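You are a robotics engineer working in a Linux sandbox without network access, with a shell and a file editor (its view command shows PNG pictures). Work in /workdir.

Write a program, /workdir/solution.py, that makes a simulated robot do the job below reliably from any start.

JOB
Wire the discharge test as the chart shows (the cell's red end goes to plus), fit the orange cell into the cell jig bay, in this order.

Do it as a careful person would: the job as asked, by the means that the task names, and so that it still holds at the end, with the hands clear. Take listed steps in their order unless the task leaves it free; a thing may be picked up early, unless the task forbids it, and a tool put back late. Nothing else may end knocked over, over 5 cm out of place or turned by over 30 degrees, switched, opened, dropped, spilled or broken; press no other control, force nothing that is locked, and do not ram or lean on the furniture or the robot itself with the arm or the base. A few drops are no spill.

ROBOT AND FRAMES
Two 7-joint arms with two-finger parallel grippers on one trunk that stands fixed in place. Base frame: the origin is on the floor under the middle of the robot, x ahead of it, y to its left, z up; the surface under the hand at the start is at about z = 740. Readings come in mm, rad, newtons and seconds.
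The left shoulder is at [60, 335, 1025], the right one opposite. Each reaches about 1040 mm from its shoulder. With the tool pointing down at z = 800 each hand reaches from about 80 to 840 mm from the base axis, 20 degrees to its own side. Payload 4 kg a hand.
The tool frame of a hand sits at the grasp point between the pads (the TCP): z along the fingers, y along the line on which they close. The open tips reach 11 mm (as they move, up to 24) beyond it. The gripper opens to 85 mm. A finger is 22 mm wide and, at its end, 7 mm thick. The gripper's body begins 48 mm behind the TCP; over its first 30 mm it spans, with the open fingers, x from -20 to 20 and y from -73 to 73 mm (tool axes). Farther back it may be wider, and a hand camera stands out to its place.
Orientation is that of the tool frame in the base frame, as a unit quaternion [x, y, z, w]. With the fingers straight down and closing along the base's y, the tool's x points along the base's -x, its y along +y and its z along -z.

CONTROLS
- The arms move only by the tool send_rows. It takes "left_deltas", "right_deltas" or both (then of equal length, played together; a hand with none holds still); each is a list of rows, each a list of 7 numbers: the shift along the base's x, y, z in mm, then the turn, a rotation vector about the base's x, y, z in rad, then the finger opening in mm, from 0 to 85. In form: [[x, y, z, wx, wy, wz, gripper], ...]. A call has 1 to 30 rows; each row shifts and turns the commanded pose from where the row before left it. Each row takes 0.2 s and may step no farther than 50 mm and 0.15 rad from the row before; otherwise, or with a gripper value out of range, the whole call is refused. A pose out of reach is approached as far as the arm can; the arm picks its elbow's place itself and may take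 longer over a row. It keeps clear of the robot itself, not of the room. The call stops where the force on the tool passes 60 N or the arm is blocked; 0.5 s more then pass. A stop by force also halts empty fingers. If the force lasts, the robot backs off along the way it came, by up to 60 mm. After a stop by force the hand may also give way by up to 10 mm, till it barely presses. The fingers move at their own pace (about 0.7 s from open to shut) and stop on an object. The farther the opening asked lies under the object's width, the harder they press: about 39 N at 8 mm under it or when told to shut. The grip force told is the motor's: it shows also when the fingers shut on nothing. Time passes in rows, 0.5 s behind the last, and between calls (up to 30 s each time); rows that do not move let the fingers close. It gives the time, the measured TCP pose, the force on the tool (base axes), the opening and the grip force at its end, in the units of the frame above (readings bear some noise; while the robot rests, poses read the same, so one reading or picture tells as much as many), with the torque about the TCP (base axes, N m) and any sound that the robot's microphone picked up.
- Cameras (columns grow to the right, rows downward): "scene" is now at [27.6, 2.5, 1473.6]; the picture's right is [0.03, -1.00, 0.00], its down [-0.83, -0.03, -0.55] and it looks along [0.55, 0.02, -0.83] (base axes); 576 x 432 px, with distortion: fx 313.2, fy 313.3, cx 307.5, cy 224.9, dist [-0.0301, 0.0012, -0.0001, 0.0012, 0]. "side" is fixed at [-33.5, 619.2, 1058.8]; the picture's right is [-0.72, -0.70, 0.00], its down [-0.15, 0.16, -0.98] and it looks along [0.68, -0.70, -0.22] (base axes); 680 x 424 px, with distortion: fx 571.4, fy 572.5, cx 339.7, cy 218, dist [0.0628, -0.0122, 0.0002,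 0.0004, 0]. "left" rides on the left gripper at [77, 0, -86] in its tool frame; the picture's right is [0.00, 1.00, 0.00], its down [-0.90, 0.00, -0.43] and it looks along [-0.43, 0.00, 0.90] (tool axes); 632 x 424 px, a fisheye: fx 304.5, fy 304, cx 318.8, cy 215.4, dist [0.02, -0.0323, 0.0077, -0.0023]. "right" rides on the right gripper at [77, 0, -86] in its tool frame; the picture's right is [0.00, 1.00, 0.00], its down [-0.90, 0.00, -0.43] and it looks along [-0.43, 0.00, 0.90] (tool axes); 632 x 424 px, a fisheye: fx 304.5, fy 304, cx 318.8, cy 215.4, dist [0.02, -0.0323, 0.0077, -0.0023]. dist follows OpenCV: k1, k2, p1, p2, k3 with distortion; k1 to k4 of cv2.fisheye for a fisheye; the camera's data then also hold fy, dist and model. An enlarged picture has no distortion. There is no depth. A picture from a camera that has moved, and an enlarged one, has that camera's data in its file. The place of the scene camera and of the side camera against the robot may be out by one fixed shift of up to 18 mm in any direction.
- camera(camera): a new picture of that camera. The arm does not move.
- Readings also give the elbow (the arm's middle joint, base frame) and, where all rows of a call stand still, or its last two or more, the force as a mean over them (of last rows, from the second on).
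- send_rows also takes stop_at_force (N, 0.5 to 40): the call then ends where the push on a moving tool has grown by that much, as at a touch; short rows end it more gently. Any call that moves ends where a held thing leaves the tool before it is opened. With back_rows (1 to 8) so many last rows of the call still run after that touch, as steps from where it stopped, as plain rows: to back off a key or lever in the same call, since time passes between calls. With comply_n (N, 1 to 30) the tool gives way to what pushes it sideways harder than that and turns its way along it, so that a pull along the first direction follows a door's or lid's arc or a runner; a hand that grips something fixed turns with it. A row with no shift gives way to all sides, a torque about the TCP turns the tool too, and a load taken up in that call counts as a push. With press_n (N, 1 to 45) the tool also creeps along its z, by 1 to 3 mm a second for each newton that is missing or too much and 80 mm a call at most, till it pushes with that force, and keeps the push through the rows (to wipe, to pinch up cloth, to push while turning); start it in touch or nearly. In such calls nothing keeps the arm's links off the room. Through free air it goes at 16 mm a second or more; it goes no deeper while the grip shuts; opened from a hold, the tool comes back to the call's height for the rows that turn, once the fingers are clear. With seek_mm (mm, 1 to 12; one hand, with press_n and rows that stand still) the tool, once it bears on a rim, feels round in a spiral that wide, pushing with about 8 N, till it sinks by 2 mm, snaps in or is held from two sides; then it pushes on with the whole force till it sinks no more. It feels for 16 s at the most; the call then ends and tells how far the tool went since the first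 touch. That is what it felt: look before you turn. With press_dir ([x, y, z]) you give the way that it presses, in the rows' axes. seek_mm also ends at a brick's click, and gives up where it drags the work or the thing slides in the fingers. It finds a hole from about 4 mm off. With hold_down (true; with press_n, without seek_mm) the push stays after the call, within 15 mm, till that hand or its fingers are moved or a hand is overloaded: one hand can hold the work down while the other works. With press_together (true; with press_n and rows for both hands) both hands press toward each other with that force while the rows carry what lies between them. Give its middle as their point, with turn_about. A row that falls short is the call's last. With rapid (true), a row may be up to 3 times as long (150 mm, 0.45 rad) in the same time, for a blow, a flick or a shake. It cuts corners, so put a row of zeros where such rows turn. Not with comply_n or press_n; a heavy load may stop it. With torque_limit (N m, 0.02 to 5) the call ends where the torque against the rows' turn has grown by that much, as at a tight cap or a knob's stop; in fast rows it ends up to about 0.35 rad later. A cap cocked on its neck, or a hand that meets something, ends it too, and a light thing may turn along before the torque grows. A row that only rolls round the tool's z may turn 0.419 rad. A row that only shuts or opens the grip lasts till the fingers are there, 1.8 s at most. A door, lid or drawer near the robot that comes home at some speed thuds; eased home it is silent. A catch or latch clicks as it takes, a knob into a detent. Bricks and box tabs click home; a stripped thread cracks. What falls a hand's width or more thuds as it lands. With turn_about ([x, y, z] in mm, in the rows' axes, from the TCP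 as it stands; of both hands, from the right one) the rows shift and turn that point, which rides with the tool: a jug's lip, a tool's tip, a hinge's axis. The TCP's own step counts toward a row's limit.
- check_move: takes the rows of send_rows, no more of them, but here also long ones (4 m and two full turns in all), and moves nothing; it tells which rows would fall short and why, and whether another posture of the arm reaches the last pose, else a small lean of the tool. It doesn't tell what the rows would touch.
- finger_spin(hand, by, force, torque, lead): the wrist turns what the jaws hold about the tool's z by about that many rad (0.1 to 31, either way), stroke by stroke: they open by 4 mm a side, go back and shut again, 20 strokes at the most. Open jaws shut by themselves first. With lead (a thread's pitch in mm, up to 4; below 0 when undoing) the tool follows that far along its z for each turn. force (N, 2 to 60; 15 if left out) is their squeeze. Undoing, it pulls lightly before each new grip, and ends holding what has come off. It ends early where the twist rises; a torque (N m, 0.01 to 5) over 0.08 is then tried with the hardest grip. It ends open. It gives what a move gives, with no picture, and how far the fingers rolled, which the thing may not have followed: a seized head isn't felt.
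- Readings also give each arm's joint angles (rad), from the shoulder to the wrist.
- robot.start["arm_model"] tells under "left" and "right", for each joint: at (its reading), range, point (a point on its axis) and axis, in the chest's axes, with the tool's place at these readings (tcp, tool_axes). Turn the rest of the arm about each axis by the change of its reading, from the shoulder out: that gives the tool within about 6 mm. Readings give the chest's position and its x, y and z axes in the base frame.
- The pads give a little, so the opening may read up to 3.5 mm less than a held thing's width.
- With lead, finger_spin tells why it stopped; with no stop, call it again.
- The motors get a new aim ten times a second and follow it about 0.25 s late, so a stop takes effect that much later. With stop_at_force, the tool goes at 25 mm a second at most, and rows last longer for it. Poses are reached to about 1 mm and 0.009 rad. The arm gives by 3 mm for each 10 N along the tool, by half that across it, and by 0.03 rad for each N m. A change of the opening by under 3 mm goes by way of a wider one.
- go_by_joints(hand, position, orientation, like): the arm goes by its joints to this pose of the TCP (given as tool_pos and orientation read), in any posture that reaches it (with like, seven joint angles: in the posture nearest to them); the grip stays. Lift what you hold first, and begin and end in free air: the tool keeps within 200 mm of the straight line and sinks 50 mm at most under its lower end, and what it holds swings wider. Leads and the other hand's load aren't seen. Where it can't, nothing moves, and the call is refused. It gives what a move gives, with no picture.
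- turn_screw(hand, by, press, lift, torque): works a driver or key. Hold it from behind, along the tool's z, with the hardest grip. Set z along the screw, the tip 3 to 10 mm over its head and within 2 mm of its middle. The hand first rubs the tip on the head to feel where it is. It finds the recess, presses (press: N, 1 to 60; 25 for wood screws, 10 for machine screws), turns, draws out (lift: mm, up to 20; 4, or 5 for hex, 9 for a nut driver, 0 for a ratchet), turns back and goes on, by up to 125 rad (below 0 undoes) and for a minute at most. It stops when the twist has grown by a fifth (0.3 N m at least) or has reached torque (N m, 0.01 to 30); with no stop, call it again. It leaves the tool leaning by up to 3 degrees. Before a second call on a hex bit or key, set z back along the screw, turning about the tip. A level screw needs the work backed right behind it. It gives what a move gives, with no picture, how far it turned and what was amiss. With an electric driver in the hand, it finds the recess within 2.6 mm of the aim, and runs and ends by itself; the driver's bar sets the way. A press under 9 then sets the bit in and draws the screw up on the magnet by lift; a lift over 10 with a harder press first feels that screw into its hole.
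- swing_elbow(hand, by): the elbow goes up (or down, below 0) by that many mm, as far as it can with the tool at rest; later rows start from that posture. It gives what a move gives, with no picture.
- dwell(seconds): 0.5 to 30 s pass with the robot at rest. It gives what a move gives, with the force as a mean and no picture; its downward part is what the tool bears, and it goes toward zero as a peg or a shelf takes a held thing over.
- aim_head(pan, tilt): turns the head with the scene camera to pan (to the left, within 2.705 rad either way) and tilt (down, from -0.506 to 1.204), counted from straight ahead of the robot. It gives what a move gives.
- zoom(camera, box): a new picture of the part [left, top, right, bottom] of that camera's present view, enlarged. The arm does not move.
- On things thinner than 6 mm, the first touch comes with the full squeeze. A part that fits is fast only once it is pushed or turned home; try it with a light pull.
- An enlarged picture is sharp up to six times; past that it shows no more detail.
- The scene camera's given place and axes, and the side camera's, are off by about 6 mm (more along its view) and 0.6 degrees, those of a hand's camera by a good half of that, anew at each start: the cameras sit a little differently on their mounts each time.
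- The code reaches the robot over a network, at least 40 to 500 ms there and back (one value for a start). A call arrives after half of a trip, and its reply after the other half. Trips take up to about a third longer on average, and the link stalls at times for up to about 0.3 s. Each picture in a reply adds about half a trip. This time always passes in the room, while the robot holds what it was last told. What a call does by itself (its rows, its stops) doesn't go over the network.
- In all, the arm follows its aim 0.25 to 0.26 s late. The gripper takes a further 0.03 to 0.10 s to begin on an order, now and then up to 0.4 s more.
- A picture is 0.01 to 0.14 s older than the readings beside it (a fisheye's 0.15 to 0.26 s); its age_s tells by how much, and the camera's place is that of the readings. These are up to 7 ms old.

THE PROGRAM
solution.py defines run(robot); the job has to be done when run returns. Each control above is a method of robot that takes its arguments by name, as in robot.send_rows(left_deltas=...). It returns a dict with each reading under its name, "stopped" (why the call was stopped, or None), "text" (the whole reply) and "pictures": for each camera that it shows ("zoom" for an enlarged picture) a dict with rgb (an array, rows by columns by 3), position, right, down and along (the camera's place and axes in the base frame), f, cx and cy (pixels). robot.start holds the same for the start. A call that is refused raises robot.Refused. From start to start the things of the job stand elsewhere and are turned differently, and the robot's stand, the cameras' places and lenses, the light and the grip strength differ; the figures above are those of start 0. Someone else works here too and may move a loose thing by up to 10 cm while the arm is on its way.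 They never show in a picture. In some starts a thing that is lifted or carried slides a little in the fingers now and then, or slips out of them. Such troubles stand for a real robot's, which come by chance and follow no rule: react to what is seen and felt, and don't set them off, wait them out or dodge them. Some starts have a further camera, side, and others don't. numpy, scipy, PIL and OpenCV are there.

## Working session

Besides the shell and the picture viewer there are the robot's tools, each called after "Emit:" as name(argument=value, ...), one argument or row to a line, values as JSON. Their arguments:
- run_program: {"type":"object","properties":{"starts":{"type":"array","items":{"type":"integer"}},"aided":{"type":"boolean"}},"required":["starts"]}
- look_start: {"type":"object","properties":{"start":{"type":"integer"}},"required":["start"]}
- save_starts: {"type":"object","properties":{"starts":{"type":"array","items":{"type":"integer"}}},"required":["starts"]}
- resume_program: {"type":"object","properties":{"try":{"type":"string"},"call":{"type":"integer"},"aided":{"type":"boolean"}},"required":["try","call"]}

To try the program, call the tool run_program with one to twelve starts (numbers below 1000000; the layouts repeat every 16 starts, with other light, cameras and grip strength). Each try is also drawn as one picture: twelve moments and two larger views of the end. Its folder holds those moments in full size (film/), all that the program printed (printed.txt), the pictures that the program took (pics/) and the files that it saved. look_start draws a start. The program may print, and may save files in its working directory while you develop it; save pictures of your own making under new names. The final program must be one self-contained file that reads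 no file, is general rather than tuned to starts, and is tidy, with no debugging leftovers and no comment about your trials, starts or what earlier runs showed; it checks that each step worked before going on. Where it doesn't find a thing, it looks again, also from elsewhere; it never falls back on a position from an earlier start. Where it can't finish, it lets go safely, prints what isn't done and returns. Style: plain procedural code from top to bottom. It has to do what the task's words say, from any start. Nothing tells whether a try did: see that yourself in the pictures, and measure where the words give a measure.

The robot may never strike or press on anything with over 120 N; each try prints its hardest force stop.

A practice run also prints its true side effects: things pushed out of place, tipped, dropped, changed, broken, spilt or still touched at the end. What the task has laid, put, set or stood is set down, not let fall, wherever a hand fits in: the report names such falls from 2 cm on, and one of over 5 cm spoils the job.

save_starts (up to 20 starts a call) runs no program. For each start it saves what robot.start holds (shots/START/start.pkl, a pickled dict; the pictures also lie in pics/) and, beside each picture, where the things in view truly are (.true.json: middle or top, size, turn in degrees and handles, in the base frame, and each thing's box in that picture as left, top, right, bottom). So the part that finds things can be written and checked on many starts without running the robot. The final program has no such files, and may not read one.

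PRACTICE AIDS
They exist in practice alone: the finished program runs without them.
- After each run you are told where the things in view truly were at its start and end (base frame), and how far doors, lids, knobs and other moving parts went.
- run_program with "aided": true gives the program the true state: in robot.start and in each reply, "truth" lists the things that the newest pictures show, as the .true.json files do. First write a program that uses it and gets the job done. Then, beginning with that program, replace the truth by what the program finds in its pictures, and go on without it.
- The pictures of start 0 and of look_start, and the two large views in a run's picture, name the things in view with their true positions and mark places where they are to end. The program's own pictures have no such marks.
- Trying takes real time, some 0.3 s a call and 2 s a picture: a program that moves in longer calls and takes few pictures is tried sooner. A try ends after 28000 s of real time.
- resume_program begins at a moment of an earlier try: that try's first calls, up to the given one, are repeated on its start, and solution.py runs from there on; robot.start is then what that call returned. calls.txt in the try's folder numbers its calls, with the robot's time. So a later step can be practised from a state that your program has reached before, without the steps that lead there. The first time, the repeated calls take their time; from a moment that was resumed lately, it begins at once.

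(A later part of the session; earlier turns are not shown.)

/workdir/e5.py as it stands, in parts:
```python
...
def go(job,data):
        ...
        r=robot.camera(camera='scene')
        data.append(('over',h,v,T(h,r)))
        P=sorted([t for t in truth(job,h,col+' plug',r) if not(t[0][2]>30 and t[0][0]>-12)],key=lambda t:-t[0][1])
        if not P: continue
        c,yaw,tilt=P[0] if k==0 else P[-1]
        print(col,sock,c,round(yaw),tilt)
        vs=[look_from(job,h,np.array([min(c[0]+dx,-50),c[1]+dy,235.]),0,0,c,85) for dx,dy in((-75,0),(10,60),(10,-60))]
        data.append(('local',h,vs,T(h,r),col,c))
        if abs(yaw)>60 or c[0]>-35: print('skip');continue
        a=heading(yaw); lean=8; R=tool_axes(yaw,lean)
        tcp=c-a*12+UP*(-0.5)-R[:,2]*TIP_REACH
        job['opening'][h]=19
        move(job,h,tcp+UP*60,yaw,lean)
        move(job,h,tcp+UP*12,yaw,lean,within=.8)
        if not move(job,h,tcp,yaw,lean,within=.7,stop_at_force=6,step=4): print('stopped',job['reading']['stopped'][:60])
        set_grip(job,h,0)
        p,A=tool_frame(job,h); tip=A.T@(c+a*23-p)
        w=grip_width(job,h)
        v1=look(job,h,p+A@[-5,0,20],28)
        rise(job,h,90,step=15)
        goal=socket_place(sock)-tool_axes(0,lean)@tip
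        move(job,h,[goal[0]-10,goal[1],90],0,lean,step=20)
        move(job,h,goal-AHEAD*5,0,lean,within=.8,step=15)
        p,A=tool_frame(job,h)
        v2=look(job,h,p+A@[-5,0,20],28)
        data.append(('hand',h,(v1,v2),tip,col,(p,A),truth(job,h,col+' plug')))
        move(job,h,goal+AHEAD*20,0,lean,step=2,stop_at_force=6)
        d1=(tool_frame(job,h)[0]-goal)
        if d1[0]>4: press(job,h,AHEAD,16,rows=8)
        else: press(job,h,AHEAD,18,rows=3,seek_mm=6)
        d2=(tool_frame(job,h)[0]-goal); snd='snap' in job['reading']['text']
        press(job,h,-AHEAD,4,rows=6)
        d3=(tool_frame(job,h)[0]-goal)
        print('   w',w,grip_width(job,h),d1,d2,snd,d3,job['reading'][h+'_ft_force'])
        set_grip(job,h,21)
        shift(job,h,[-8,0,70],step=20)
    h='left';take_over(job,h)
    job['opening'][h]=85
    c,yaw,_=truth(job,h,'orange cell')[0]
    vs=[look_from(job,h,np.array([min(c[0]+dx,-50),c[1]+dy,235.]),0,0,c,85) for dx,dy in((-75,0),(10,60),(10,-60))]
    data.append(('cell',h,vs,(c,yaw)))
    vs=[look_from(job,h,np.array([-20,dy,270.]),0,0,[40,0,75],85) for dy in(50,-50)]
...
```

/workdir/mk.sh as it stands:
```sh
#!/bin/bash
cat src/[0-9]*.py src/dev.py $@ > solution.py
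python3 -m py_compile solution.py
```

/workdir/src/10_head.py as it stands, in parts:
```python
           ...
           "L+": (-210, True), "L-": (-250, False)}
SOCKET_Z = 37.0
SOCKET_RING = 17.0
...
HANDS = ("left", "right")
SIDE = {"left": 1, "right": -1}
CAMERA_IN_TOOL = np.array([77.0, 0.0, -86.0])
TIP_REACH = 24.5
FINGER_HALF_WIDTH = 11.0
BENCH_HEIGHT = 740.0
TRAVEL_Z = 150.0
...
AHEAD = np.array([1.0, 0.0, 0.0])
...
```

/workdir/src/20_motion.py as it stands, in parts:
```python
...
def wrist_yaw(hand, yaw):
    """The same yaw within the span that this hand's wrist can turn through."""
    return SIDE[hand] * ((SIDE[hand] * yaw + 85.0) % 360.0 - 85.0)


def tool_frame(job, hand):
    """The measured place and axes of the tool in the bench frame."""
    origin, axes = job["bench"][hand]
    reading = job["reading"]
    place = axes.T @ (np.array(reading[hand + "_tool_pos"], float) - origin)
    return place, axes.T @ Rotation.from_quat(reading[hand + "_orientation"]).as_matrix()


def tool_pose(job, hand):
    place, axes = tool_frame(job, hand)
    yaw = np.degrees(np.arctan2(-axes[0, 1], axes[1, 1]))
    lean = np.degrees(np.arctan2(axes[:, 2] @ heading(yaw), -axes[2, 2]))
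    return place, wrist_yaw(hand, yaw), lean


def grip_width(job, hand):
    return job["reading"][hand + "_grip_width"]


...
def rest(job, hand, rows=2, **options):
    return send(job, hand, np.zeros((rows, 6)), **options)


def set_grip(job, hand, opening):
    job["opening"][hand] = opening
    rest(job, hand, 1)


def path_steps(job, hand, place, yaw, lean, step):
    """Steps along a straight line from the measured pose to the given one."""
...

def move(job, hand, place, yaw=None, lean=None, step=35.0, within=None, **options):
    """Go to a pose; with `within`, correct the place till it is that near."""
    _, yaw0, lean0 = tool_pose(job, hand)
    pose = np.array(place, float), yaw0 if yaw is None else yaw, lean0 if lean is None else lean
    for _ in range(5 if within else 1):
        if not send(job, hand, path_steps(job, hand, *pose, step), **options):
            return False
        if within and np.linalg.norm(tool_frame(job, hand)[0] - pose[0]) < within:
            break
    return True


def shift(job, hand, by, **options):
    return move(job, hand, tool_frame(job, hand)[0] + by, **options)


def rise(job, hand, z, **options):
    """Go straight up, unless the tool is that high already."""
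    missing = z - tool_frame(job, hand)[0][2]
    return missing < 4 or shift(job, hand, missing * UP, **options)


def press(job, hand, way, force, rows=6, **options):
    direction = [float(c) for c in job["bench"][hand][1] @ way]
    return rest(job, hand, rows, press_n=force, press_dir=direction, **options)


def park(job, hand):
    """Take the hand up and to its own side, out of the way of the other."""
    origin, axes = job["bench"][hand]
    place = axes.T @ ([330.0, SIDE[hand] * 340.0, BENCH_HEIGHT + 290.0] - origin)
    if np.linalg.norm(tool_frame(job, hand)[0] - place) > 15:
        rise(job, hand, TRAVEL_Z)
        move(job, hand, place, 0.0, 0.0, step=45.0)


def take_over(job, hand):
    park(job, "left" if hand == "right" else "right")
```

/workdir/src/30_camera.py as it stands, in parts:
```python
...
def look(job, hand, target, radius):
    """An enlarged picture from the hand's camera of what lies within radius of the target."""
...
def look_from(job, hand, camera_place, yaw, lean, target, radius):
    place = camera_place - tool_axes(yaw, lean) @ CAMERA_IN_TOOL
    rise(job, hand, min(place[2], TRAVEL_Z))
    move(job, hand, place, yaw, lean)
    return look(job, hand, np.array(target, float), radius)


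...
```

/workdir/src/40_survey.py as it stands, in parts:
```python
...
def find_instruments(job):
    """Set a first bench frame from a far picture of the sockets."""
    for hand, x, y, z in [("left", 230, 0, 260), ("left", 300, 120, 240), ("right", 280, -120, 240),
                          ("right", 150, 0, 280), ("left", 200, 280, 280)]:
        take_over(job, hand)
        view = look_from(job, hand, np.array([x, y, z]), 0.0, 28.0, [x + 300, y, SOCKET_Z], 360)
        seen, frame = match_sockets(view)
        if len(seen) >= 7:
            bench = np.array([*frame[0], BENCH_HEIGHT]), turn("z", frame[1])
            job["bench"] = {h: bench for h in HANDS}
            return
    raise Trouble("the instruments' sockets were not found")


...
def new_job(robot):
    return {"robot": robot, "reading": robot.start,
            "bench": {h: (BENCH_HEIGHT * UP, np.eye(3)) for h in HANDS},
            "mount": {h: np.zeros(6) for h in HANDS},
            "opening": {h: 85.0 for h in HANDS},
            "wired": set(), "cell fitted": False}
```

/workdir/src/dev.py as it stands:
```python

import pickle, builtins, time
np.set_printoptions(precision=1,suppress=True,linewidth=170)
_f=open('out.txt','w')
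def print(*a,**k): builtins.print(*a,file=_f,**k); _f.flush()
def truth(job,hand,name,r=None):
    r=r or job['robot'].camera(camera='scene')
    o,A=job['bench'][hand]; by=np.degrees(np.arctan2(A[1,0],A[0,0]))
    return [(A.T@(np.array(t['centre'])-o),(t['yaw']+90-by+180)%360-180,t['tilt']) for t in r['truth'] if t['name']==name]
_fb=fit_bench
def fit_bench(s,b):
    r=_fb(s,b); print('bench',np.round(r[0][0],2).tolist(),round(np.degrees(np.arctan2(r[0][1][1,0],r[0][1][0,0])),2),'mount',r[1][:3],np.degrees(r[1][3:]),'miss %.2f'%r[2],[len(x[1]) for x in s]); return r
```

View /workdir/v/a.png

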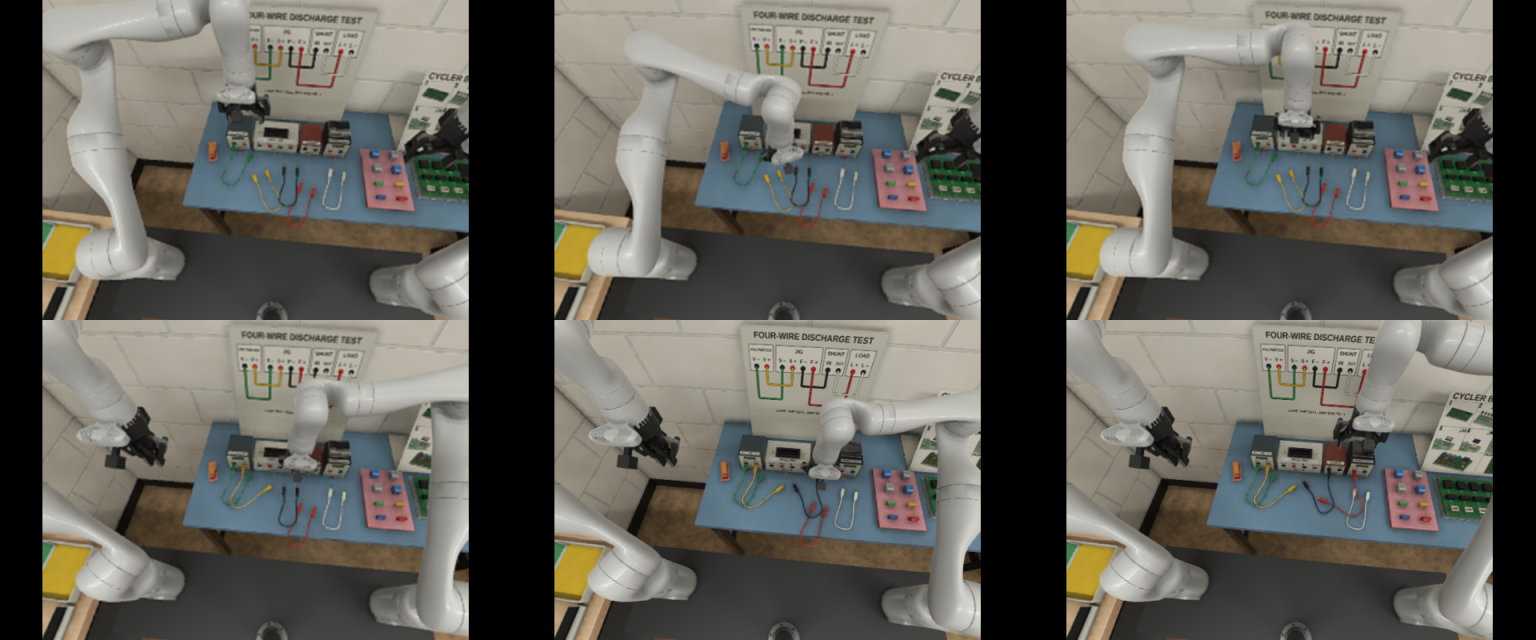

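```bash
cd /workdir; cat > e6.py <<'E'
def run(robot):
    job=new_job(robot); t=time.time()
    def show(h):
        r=job['reading']
        print(h,r[h+'_tool_pos'],r[h+'_joint angles'],r[h+'_elbow'],r['clock'],round(time.time()-t,1),[l for l in r['text'].split('\n') if not l.startswith(('left_','right_','chest','head','clock'))])
    park(job,'right')
    h='left'
    for p in([490,120,150],[490,0,150],[490,-100,150],[400,-60,60]):
        move(job,h,p,0,0);show(h)
    park(job,h);h='right'
    for p in([490,-120,150],[490,0,150],[490,100,150],[400,60,60]):
        move(job,h,p,0,0);show(h)
    print(t,time.time())
E
./mk.sh e6.py
```

```text
(no output)
```

Emit:
run_program(
  starts=[1,2,8],
  aided=true,
)

```text
start 1: the program ran to its end; ended at 31 s after 11 calls; force stops 0; side effects: none; picture: runs/007_start1/film.png
truly, at the start (base frame, mm): green jumper lead middle [331.0, 204.0, 743.0]; green plug middle [428.0, 211.0, 746.0], turned -101.0 degrees; green plug middle [419.0, 162.0, 746.0], turned -100.0 degrees; yellow jumper lead middle [308.0, 40.0, 743.0]; yellow plug middle [380.0, 105.0, 746.0], turned -62.0 degrees; yellow plug middle [403.0, 61.0, 746.0], turned -62.0 degrees; black jumper lead middle [330.0, -26.0, 746.0]; black plug middle [423.0, -3.0, 746.0], turned -88.0 degrees; black plug middle [424.0, -53.0, 746.0], turned -88.0 degrees; red jumper lead middle [263.0, -65.0, 743.0]; red plug middle [360.0, -68.0, 746.0], turned -106.0 degrees; red plug middle [346.0, -116.0, 746.0], turned -106.0 degrees; white jumper lead middle [335.0, -185.0, 743.0]; white plug middle [432.0, -179.0, 746.0], turned -101.0 degrees; white plug middle [422.0, -228.0, 746.0], turned -101.0 degrees; orange cell middle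 [474.0, 284.0, 754.0], turned -74.0 degrees
truly, at the end (base frame, mm): green jumper lead middle [331.0, 204.0, 743.0]; green plug middle [428.0, 211.0, 746.0], turned -101.0 degrees; green plug middle [419.0, 162.0, 746.0], turned -100.0 degrees; yellow jumper lead middle [308.0, 40.0, 743.0]; yellow plug middle [380.0, 105.0, 746.0], turned -62.0 degrees; yellow plug middle [403.0, 61.0, 746.0], turned -62.0 degrees; black jumper lead middle [330.0, -26.0, 746.0]; black plug middle [423.0, -3.0, 746.0], turned -88.0 degrees; black plug middle [424.0, -53.0, 746.0], turned -88.0 degrees; red jumper lead middle [263.0, -65.0, 743.0]; red plug middle [360.0, -68.0, 746.0], turned -106.0 degrees; red plug middle [346.0, -116.0, 746.0], turned -106.0 degrees; white jumper lead middle [335.0, -185.0, 743.0]; white plug middle [432.0, -179.0, 746.0], turned -101.0 degrees; white plug middle [422.0, -228.0, 746.0], turned -101.0 degrees; orange cell middle [474.0, 284.0, 754.0], turned -74.0 degrees

start 2: the program ran to its end; ended at 23 s after 11 calls; force stops 0; side effects: none; picture: runs/007_start2/film.png
truly, at the start (base frame, mm): green jumper lead middle [384.0, 187.0, 743.0]; green plug middle [480.0, 195.0, 746.0], turned -100.0 degrees; green plug middle [472.0, 146.0, 746.0], turned -100.0 degrees; yellow jumper lead middle [451.0, 117.0, 743.0]; yellow plug middle [550.0, 129.0, 746.0], turned -103.0 degrees; yellow plug middle [539.0, 80.0, 746.0], turned -103.0 degrees; black jumper lead middle [414.0, -49.0, 743.0]; black plug middle [495.0, 8.0, 746.0], turned -69.0 degrees; black plug middle [510.0, -39.0, 746.0], turned -70.0 degrees; red jumper lead middle [434.0, -67.0, 744.0]; red plug middle [528.0, -88.0, 746.0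], turned -118.0 degrees; red plug middle [505.0, -133.0, 746.0], turned -117.0 degrees; white jumper lead middle [358.0, -178.0, 742.0]; white plug middle [455.0, -181.0, 746.0], turned -107.0 degrees; white plug middle [440.0, -229.0, 746.0], turned -107.0 degrees; orange cell middle [529.0, 275.0, 754.0], turned -98.0 degrees
truly, at the end (base frame, mm): green jumper lead middle [384.0, 187.0, 743.0]; green plug middle [480.0, 195.0, 746.0], turned -100.0 degrees; green plug middle [472.0, 146.0, 746.0], turned -100.0 degrees; yellow jumper lead middle [451.0, 117.0, 743.0]; yellow plug middle [550.0, 129.0, 746.0], turned -103.0 degrees; yellow plug middle [539.0, 80.0, 746.0], turned -103.0 degrees; black jumper lead middle [414.0, -49.0, 743.0]; black plug middle [495.0, 8.0, 746.0], turned -69.0 degrees; black plug middle [510.0, -39.0, 746.0], turned -70.0 degrees; red jumper lead middle [434.0, -67.0, 744.0]; red plug middle [528.0, -88.0, 746.0], turned -118.0 degrees; red plug middle [505.0, -133.0, 746.0], turned -117.0 degrees; white jumper lead middle [358.0, -178.0, 742.0]; white plug middle [455.0, -181.0, 746.0], turned -107.0 degrees; white plug middle [440.0, -229.0, 746.0], turned -107.0 degrees; orange cell middle [529.0, 275.0, 754.0], turned -98.0 degrees

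start 8: the program ran to its end; ended at 23 s after 11 calls; force stops 0; side effects: none; picture: runs/007_start8/film.png
truly, at the start (base frame, mm): green jumper lead middle [287.0, 201.0, 743.0]; green plug middle [384.0, 201.0, 746.0], turned -105.0 degrees; green plug middle [372.0, 153.0, 746.0], turned -105.0 degrees; yellow jumper lead middle [301.0, 69.0, 743.0]; yellow plug middle [395.0, 93.0, 746.0], turned -91.0 degrees; yellow plug middle [395.0, 43.0, 746.0], turned -91.0 degrees; black jumper lead middle [250.0, -19.0, 743.0]; black plug middle [344.0, 9.0, 746.0], turned -88.0 degrees; black plug middle [345.0, -41.0, 746.0], turned -88.0 degrees; red jumper lead middle [265.0, -107.0, 743.0]; red plug middle [362.0, -102.0, 746.0], turned -102.0 degrees; red plug middle [351.0, -151.0, 746.0], turned -102.0 degrees; white jumper lead middle [239.0, -243.0, 743.0]; white plug middle [326.0, -201.0, 746.0], turned -79.0 degrees; white plug middle [336.0, -251.0, 746.0], turned -79.0 degrees; orange cell middle [403.0, 262.0, 754.0], turned -93.0 degrees
truly, at the end (base frame, mm): green jumper lead middle [287.0, 201.0, 743.0]; green plug middle [384.0, 201.0, 746.0], turned -105.0 degrees; green plug middle [372.0, 153.0, 746.0], turned -105.0 degrees; yellow jumper lead middle [301.0, 69.0, 743.0]; yellow plug middle [395.0, 93.0, 746.0], turned -91.0 degrees; yellow plug middle [395.0, 43.0, 746.0], turned -91.0 degrees; black jumper lead middle [250.0, -19.0, 743.0]; black plug middle [344.0, 9.0, 746.0], turned -88.0 degrees; black plug middle [345.0, -41.0, 746.0], turned -88.0 degrees; red jumper lead middle [265.0, -107.0, 743.0]; red plug middle [362.0, -102.0, 746.0], turned -102.0 degrees; red plug middle [351.0,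 -151.0, 746.0], turned -102.0 degrees; white jumper lead middle [239.0, -243.0, 743.0]; white plug middle [326.0, -201.0, 746.0], turned -79.0 degrees; white plug middle [336.0, -251.0, 746.0], turned -79.0 degrees; orange cell middle [403.0, 262.0, 754.0], turned -93.0 degrees
```

```bash
cd /workdir; for D in $(ls -d runs/* | tail -3); do cut -c1-420 $D/out.txt; done
```

```text
left [490.6, 118.7, 890.0] [0.099, 0.635, -0.565, 1.613, 0.386, 1.009, 2.356] [304.7, 313.1, 1367.0] 7.8 11.8 ["left joints allow a turn about the tool's z of: [1.222, -6.283]"]
left [489.7, 1.2, 889.4] [0.356, 0.757, -0.545, 1.372, 0.407, 1.126, 2.185] [328.6, 236.8, 1332.2] 9.5 14.5 ["left joints allow a turn about the tool's z of: [1.222, -6.283]"]
left [489.9, -100.2, 890.8] [0.559, 0.899, -0.524, 1.065, 0.422, 1.276, 2.108] [339.7, 163.2, 1290.0] 12.0 17.6 ["left joints allow a turn about the tool's z of: [1.047, -5.934]"]
left [400.0, -60.0, 799.0] [0.571, 0.827, -0.473, 1.569, 0.457, 0.852, 1.925] [322.7, 167.5, 1312.4] 14.6 21.9 ["left joints allow a turn about the tool's z of: [1.571, -6.109]"]
right [489.3, -119.4, 889.3] [2.857, -1.019, 1.73, 1.662, 1.026, 1.389, 1.861] [404.5, -415.0, 1251.7] 26.2 38.6 ["right joints allow a turn about the tool's z of: [5.236, -1.396]"]
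right [490.6, -37.1, 890.5] [3.061, -1.187, 1.58, 1.501, 1.187, 1.587, 1.716] [446.2, -348.8, 1188.0] 28.0 42.5 ['right hand out of reach, approached as far as the arm can: row 3 (row 3: joint 1 at its end (1 is at the shoulder); short by 8.0 mm and 0.0 rad)', "right joints allow a turn about the tool's z of: [4.712, -1.222]"]
right [492.0, -36.3, 890.6] [3.067, -1.185, 1.583, 1.494, 1.187, 1.588, 1.721] [445.5, -347.8, 1186.7] 29.1 44.1 ['right hand out of reach, approached as far as the arm can: row 1 (row 1: joint 1 at its end (1 is at the shoulder); short by 33.0 mm and 0.0 rad)', "right joints allow a turn about the tool's z of: [4.712, -1.222]"]
right [491.8, -35.3, 889.5] [3.061, -1.189, 1.581, 1.501, 1.187, 1.58, 1.71] [446.4, -349.2, 1189.6] 30.3 45.7 ['right hand out of reach, approached as far as the arm can: row 1 (row 1: joint 1 at its end (1 is at the shoulder); short by 31.0 mm and 0.0 rad)', "right joints allow a turn about the tool's z of: [4.712, -1.396]"]
1797897062.3293295 1797897108.015558
left [489.1, 119.5, 888.2] [-0.138, 0.824, -1.059, 1.609, 0.766, 1.18, 2.044] [361.2, 380.4, 1314.5] 5.5 8.4 ["left joints allow a turn about the tool's z of: [1.222, -6.283]"]
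left [490.1, -0.5, 889.3] [0.164, 0.918, -1.009, 1.361, 0.777, 1.279, 1.934] [389.6, 283.1, 1285.0] 7.2 11.8 ["left joints allow a turn about the tool's z of: [1.222, -6.283]"]
left [491.5, -100.1, 886.4] [0.417, 1.021, -0.946, 1.063, 0.784, 1.386, 1.918] [391.0, 192.7, 1248.0] 8.6 13.6 ["left joints allow a turn about the tool's z of: [1.222, -5.76]"]
left [398.1, -58.7, 803.7] [0.353, 0.979, -0.927, 1.56, 0.869, 1.054, 1.63] [388.0, 218.2, 1263.3] 10.5 16.3 ["left joints allow a turn about the tool's z of: [1.571, -6.109]"]
right [490.8, -119.6, 887.8] [-0.164, 0.866, -1.133, 1.606, 0.826, 1.218, 2.004] [371.5, -388.7, 1301.9] 18.4 27.8 ["right joints allow a turn about the tool's z of: [6.283, -1.222]"]
right [489.6, -0.3, 892.2] [0.145, 0.944, -1.079, 1.358, 0.829, 1.319, 1.901] [394.8, -288.3, 1275.7] 20.0 31.4 ["right joints allow a turn about the tool's z of: [6.283, -1.396]"]
right [490.9, 98.4, 891.5] [0.401, 1.04, -1.011, 1.051, 0.831, 1.428, 1.901] [392.2, -198.7, 1242.7] 21.4 33.4 ["right joints allow a turn about the tool's z of: [5.76, -1.222]"]
right [401.0, 58.7, 798.4] [0.328, 1.014, -0.976, 1.564, 0.929, 1.072, 1.588] [398.2, -223.6, 1253.9] 22.9 35.7 ["right joints allow a turn about the tool's z of: [6.109, -1.571]"]
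1797897062.310806 1797897097.9831178
left [490.0, 119.8, 889.7] [0.141, 0.618, -0.492, 1.616, 0.335, 0.995, 2.4] [299.5, 301.4, 1369.3] 5.5 7.6 ["left joints allow a turn about the tool's z of: [1.222, -6.283]"]
left [489.2, 0.7, 890.7] [0.391, 0.74, -0.48, 1.374, 0.358, 1.115, 2.218] [322.8, 228.4, 1335.6] 7.0 10.9 ["left joints allow a turn about the tool's z of: [1.222, -6.283]"]
left [491.0, -100.4, 889.3] [0.588, 0.883, -0.438, 1.068, 0.347, 1.255, 2.15] [330.6, 154.8, 1295.6] 8.3 12.5 ["left joints allow a turn about the tool's z of: [1.047, -5.934]"]
left [399.1, -58.9, 800.7] [0.606, 0.805, -0.414, 1.583, 0.408, 0.827, 1.965] [312.2, 163.3, 1319.6] 9.9 14.7 ["left joints allow a turn about the tool's z of: [1.571, -6.109]"]
right [488.6, -120.3, 891.5] [-0.155, 0.836, -1.096, 1.609, 0.785, 1.199, 2.03] [361.1, -385.3, 1309.9] 18.3 28.1 ["right joints allow a turn about the tool's z of: [6.283, -1.222]"]
right [489.6, 0.4, 890.0] [0.159, 0.93, -1.037, 1.36, 0.799, 1.299, 1.92] [391.4, -287.4, 1280.9] 19.9 31.2 ["right joints allow a turn about the tool's z of: [6.283, -1.222]"]
right [491.1, 100.4, 890.0] [0.408, 1.026, -0.976, 1.063, 0.805, 1.396, 1.908] [389.8, -195.8, 1246.7] 21.2 33.1 ["right joints allow a turn about the tool's z of: [5.76, -1.222]"]
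right [400.7, 59.1, 799.6] [0.344, 0.998, -0.944, 1.555, 0.892, 1.061, 1.613] [396.4, -216.7, 1256.2] 22.9 35.3 ["right joints allow a turn about the tool's z of: [6.109, -1.571]"]
1797897063.2972813 1797897098.5715513
```

```bash
cd /workdir; python3 - <<'E'
import pickle
for i in range(16):
    s=pickle.load(open(f'shots/{i}/start.pkl','rb'));print(i,[round(x,1) for x in s['left_joint angles']],[round(x,1) for x in s['right_joint angles']])
import re
s=open('src/10_head.py').read()
s=s.replace("SOCKET_Z = 37.0","SOCKET_Z = 36.0").replace("TIP_REACH = 24.5","POSTURE = [-0.4, 0.95, -1.25, 1.6, 0.95, 1.35, 2.15]\nTIP_REACH = 24.5")
open('src/10_head.py','w').write(s)
s=open('src/20_motion.py').read()
a=s.index("def move(");b=s.index("def shift(")
s=s[:a]+'''def move(job, hand, place, yaw=None, lean=None, step=40.0, within=None, still=0, **options):
    """Go to a pose and tell whether it was reached; with `within`, correct till it is that near."""
    _, yaw0, lean0 = tool_pose(job, hand)
    pose = np.array(place, float), yaw0 if yaw is None else yaw, lean0 if lean is None else lean
    for _ in range(4 if within else 2):
        steps = path_steps(job, hand, *pose, step) + [[0.0] * 6] * still
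        if not send(job, hand, steps, **options):
            return False
        miss = np.linalg.norm(tool_frame(job, hand)[0] - pose[0])
        if miss < (within or 8.0):
            break
    return miss < 8.0 and abs(tool_pose(job, hand)[1] - wrist_yaw(hand, pose[1])) < 4


'''+s[b:]
a=s.index("def park(")
s=s[:a]+'''def park(job, hand):
    """Take the hand up and to its own side, out of the way of the other."""
    origin, axes = job["bench"][hand]
    place = axes.T @ ([460.0, SIDE[hand] * 370.0, BENCH_HEIGHT + 290.0] - origin)
    if np.linalg.norm(tool_frame(job, hand)[0] - place) > 15:
        rise(job, hand, TRAVEL_Z)
        move(job, hand, place, 0.0, 0.0, step=48.0)


def mend_posture(job, hand):
    """Keep the elbow up and outward, where the arm has room in all its joints."""
    joints = job["reading"][hand + "_joint angles"]
    if joints[1] > 0.4 and -1.9 < joints[2] < -0.7 and abs(joints[4]) < 2:
        return
    rise(job, hand, TRAVEL_Z + 100)
    try:
        job["reading"] = job["robot"].go_by_joints(
            hand=hand, position=[430.0, SIDE[hand] * 200.0, BENCH_HEIGHT + 290.0],
            orientation=[0.0, 1.0, 0.0, 0.0], like=POSTURE)
    except job["robot"].Refused as refusal:
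        print(f"The {hand} arm keeps its posture: {refusal}")


def take_over(job, hand):
    park(job, "left" if hand == "right" else "right")
    mend_posture(job, hand)

'''
open('src/20_motion.py','w').write(s)
s=open('src/30_camera.py').read()
s=s.replace("    rest(job, hand, 1)\n","").replace("move(job, hand, place, yaw, lean)","move(job, hand, place, yaw, lean, still=1)")
open('src/30_camera.py','w').write(s)
s=open('src/40_survey.py').read()
s=s.replace('''    """Set a first bench frame from a far picture of the sockets."""
''','''    """Set a first bench frame from a far picture of the sockets."""
    for hand in HANDS:
        mend_posture(job, hand)
''').replace('[("left", 230, 0, 260), ("left", 300, 120, 240), ("right", 280, -120, 240),','[("right", 230, 0, 260), ("right", 280, -120, 240), ("left", 300, 120, 240),')
open('src/40_survey.py','w').write(s)
s=open('src/dev.py').read()
s+='''
_send=send
def send(job,hand,steps,**o):
    r=_send(job,hand,steps,**o); t=job['reading']['text']
    ex=[l[:110] for l in t.split('\\n') if l.startswith('heard') or 'out of reach' in l or (l.startswith('stopped') and 'as was asked' not in l)]
    if ex: print('      *',job['reading']['clock'],hand,tool_frame(job,hand)[0],ex)
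    return r
_mp=mend_posture
def mend_posture(job,h):
    a=job['reading'][h+'_joint angles']; t=job['reading']['clock']; _mp(job,h)
    if job['reading']['clock']>t: print('posture',h,np.array(a),np.array(job['reading'][h+'_joint angles']),t,job['reading']['clock'],job['reading']['stopped'])
'''
open('src/dev.py','w').write(s)
s=open('e5.py').read()
s=s.replace("if abs(yaw)>60 or c[0]>-35:","if abs(yaw)>65 or c[0]-12*np.cos(np.radians(yaw))+63*abs(np.sin(np.radians(yaw)))+15*np.cos(np.radians(yaw))>0:")
s=s.replace("""        p,A=tool_frame(job,h); tip""","""        rest(job,h,1)
        p,A=tool_frame(job,h); tip""")
s=s.replace("""        v1=look(job,h,p+A@[-5,0,20],28)
""","""        v1=look(job,h,p+A@[-5,0,20],28)
        if not 10.5<w<12.8:
            print('   bad width',w); data.append(('badgrip',h,v1)); set_grip(job,h,20); rise(job,h,100); continue
""").replace("within=.8,step=15)","within=.8,step=15,still=1)")
s=s.replace("""        move(job,h,goal+AHEAD*20""","""        if grip_width(job,h)<10:
            print('   lost',grip_width(job,h)); set_grip(job,h,20); rise(job,h,100); continue
        move(job,h,goal+AHEAD*20""")
s=s.replace("if d1[0]>4: press(job,h,AHEAD,16,rows=8)","if d1[0]>4: send(job,h,[[1.5,0,0,0,0,0]]*16,stop_at_force=15)")
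s=s.replace("""        press(job,h,-AHEAD,4,rows=6)
        d3=(tool_frame(job,h)[0]-goal)
""","").replace("d2,snd,d3,","d2,snd,")
s=s.replace("    park(job,h)\n","""    h='right';take_over(job,h)
    v=look_from(job,h,np.array([-190,-45,210.]),0,15,[-15,-45,36],230)
    data.append(('final',h,v,T(h,robot.camera(camera='scene'))))
    park(job,h)
""")
open('e5.py','w').write(s)
E
./mk.sh e5.py
```

```text
0 [0.0, 0.2, -0.4, 1.6, 0.1, 1.4, 2.7] [-0.3, 0.5, -1.0, 1.3, 0.4, 1.5, 2.5]
1 [-0.1, 0.2, -0.7, 1.4, 0.1, 1.5, 2.6] [0.1, 0.3, -0.5, 1.3, 0.2, 1.5, 2.5]
2 [-0.7, 0.6, -1.4, 1.6, 0.6, 1.4, 2.5] [-0.2, 0.3, -0.8, 1.5, 0.2, 1.4, 2.5]
3 [-0.6, 0.5, -1.4, 1.5, 0.5, 1.6, 2.3] [-0.6, 0.3, -1.3, 1.5, 0.3, 1.6, 2.5]
4 [-0.4, 0.4, -1.1, 1.5, 0.3, 1.4, 2.4] [-0.3, 0.5, -0.9, 1.5, 0.4, 1.4, 2.5]
5 [-0.7, 0.6, -1.3, 1.5, 0.6, 1.5, 2.4] [-0.0, 0.3, -0.7, 1.4, 0.2, 1.4, 2.5]
6 [0.2, 0.3, -0.5, 1.4, 0.1, 1.4, 2.5] [-0.6, 0.6, -1.2, 1.6, 0.6, 1.4, 2.5]
7 [-0.0, 0.2, -0.5, 1.5, 0.1, 1.5, 2.6] [-0.7, 0.6, -1.4, 1.4, 0.6, 1.6, 2.4]
8 [-0.1, 0.4, -0.5, 1.4, 0.2, 1.4, 2.7] [0.0, 0.3, -0.6, 1.4, 0.2, 1.5, 2.6]
9 [-0.1, 0.2, -0.5, 1.5, 0.1, 1.4, 2.7] [-0.2, 0.3, -0.8, 1.5, 0.2, 1.4, 2.5]
10 [-0.1, 0.5, -0.7, 1.3, 0.3, 1.4, 2.5] [-0.4, 0.6, -1.1, 1.5, 0.5, 1.4, 2.4]
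11 [-0.6, 0.3, -1.2, 1.6, 0.3, 1.5, 2.5] [-0.1, 0.3, -0.6, 1.4, 0.1, 1.6, 2.6]
12 [0.1, 0.2, -0.4, 1.4, 0.1, 1.5, 2.7] [-0.2, 0.3, -0.8, 1.5, 0.2, 1.5, 2.5]
13 [-0.3, 0.5, -1.0, 1.4, 0.4, 1.5, 2.5] [0.0, 0.3, -0.6, 1.3, 0.2, 1.6, 2.5]
14 [-0.6, 0.4, -1.4, 1.5, 0.4, 1.6, 2.4] [-0.0, 0.3, -0.7, 1.4, 0.2, 1.4, 2.5]
15 [-0.5, 0.3, -1.2, 1.5, 0.3, 1.5, 2.5] [-0.3, 0.5, -1.0, 1.4, 0.4, 1.4, 2.5]
```

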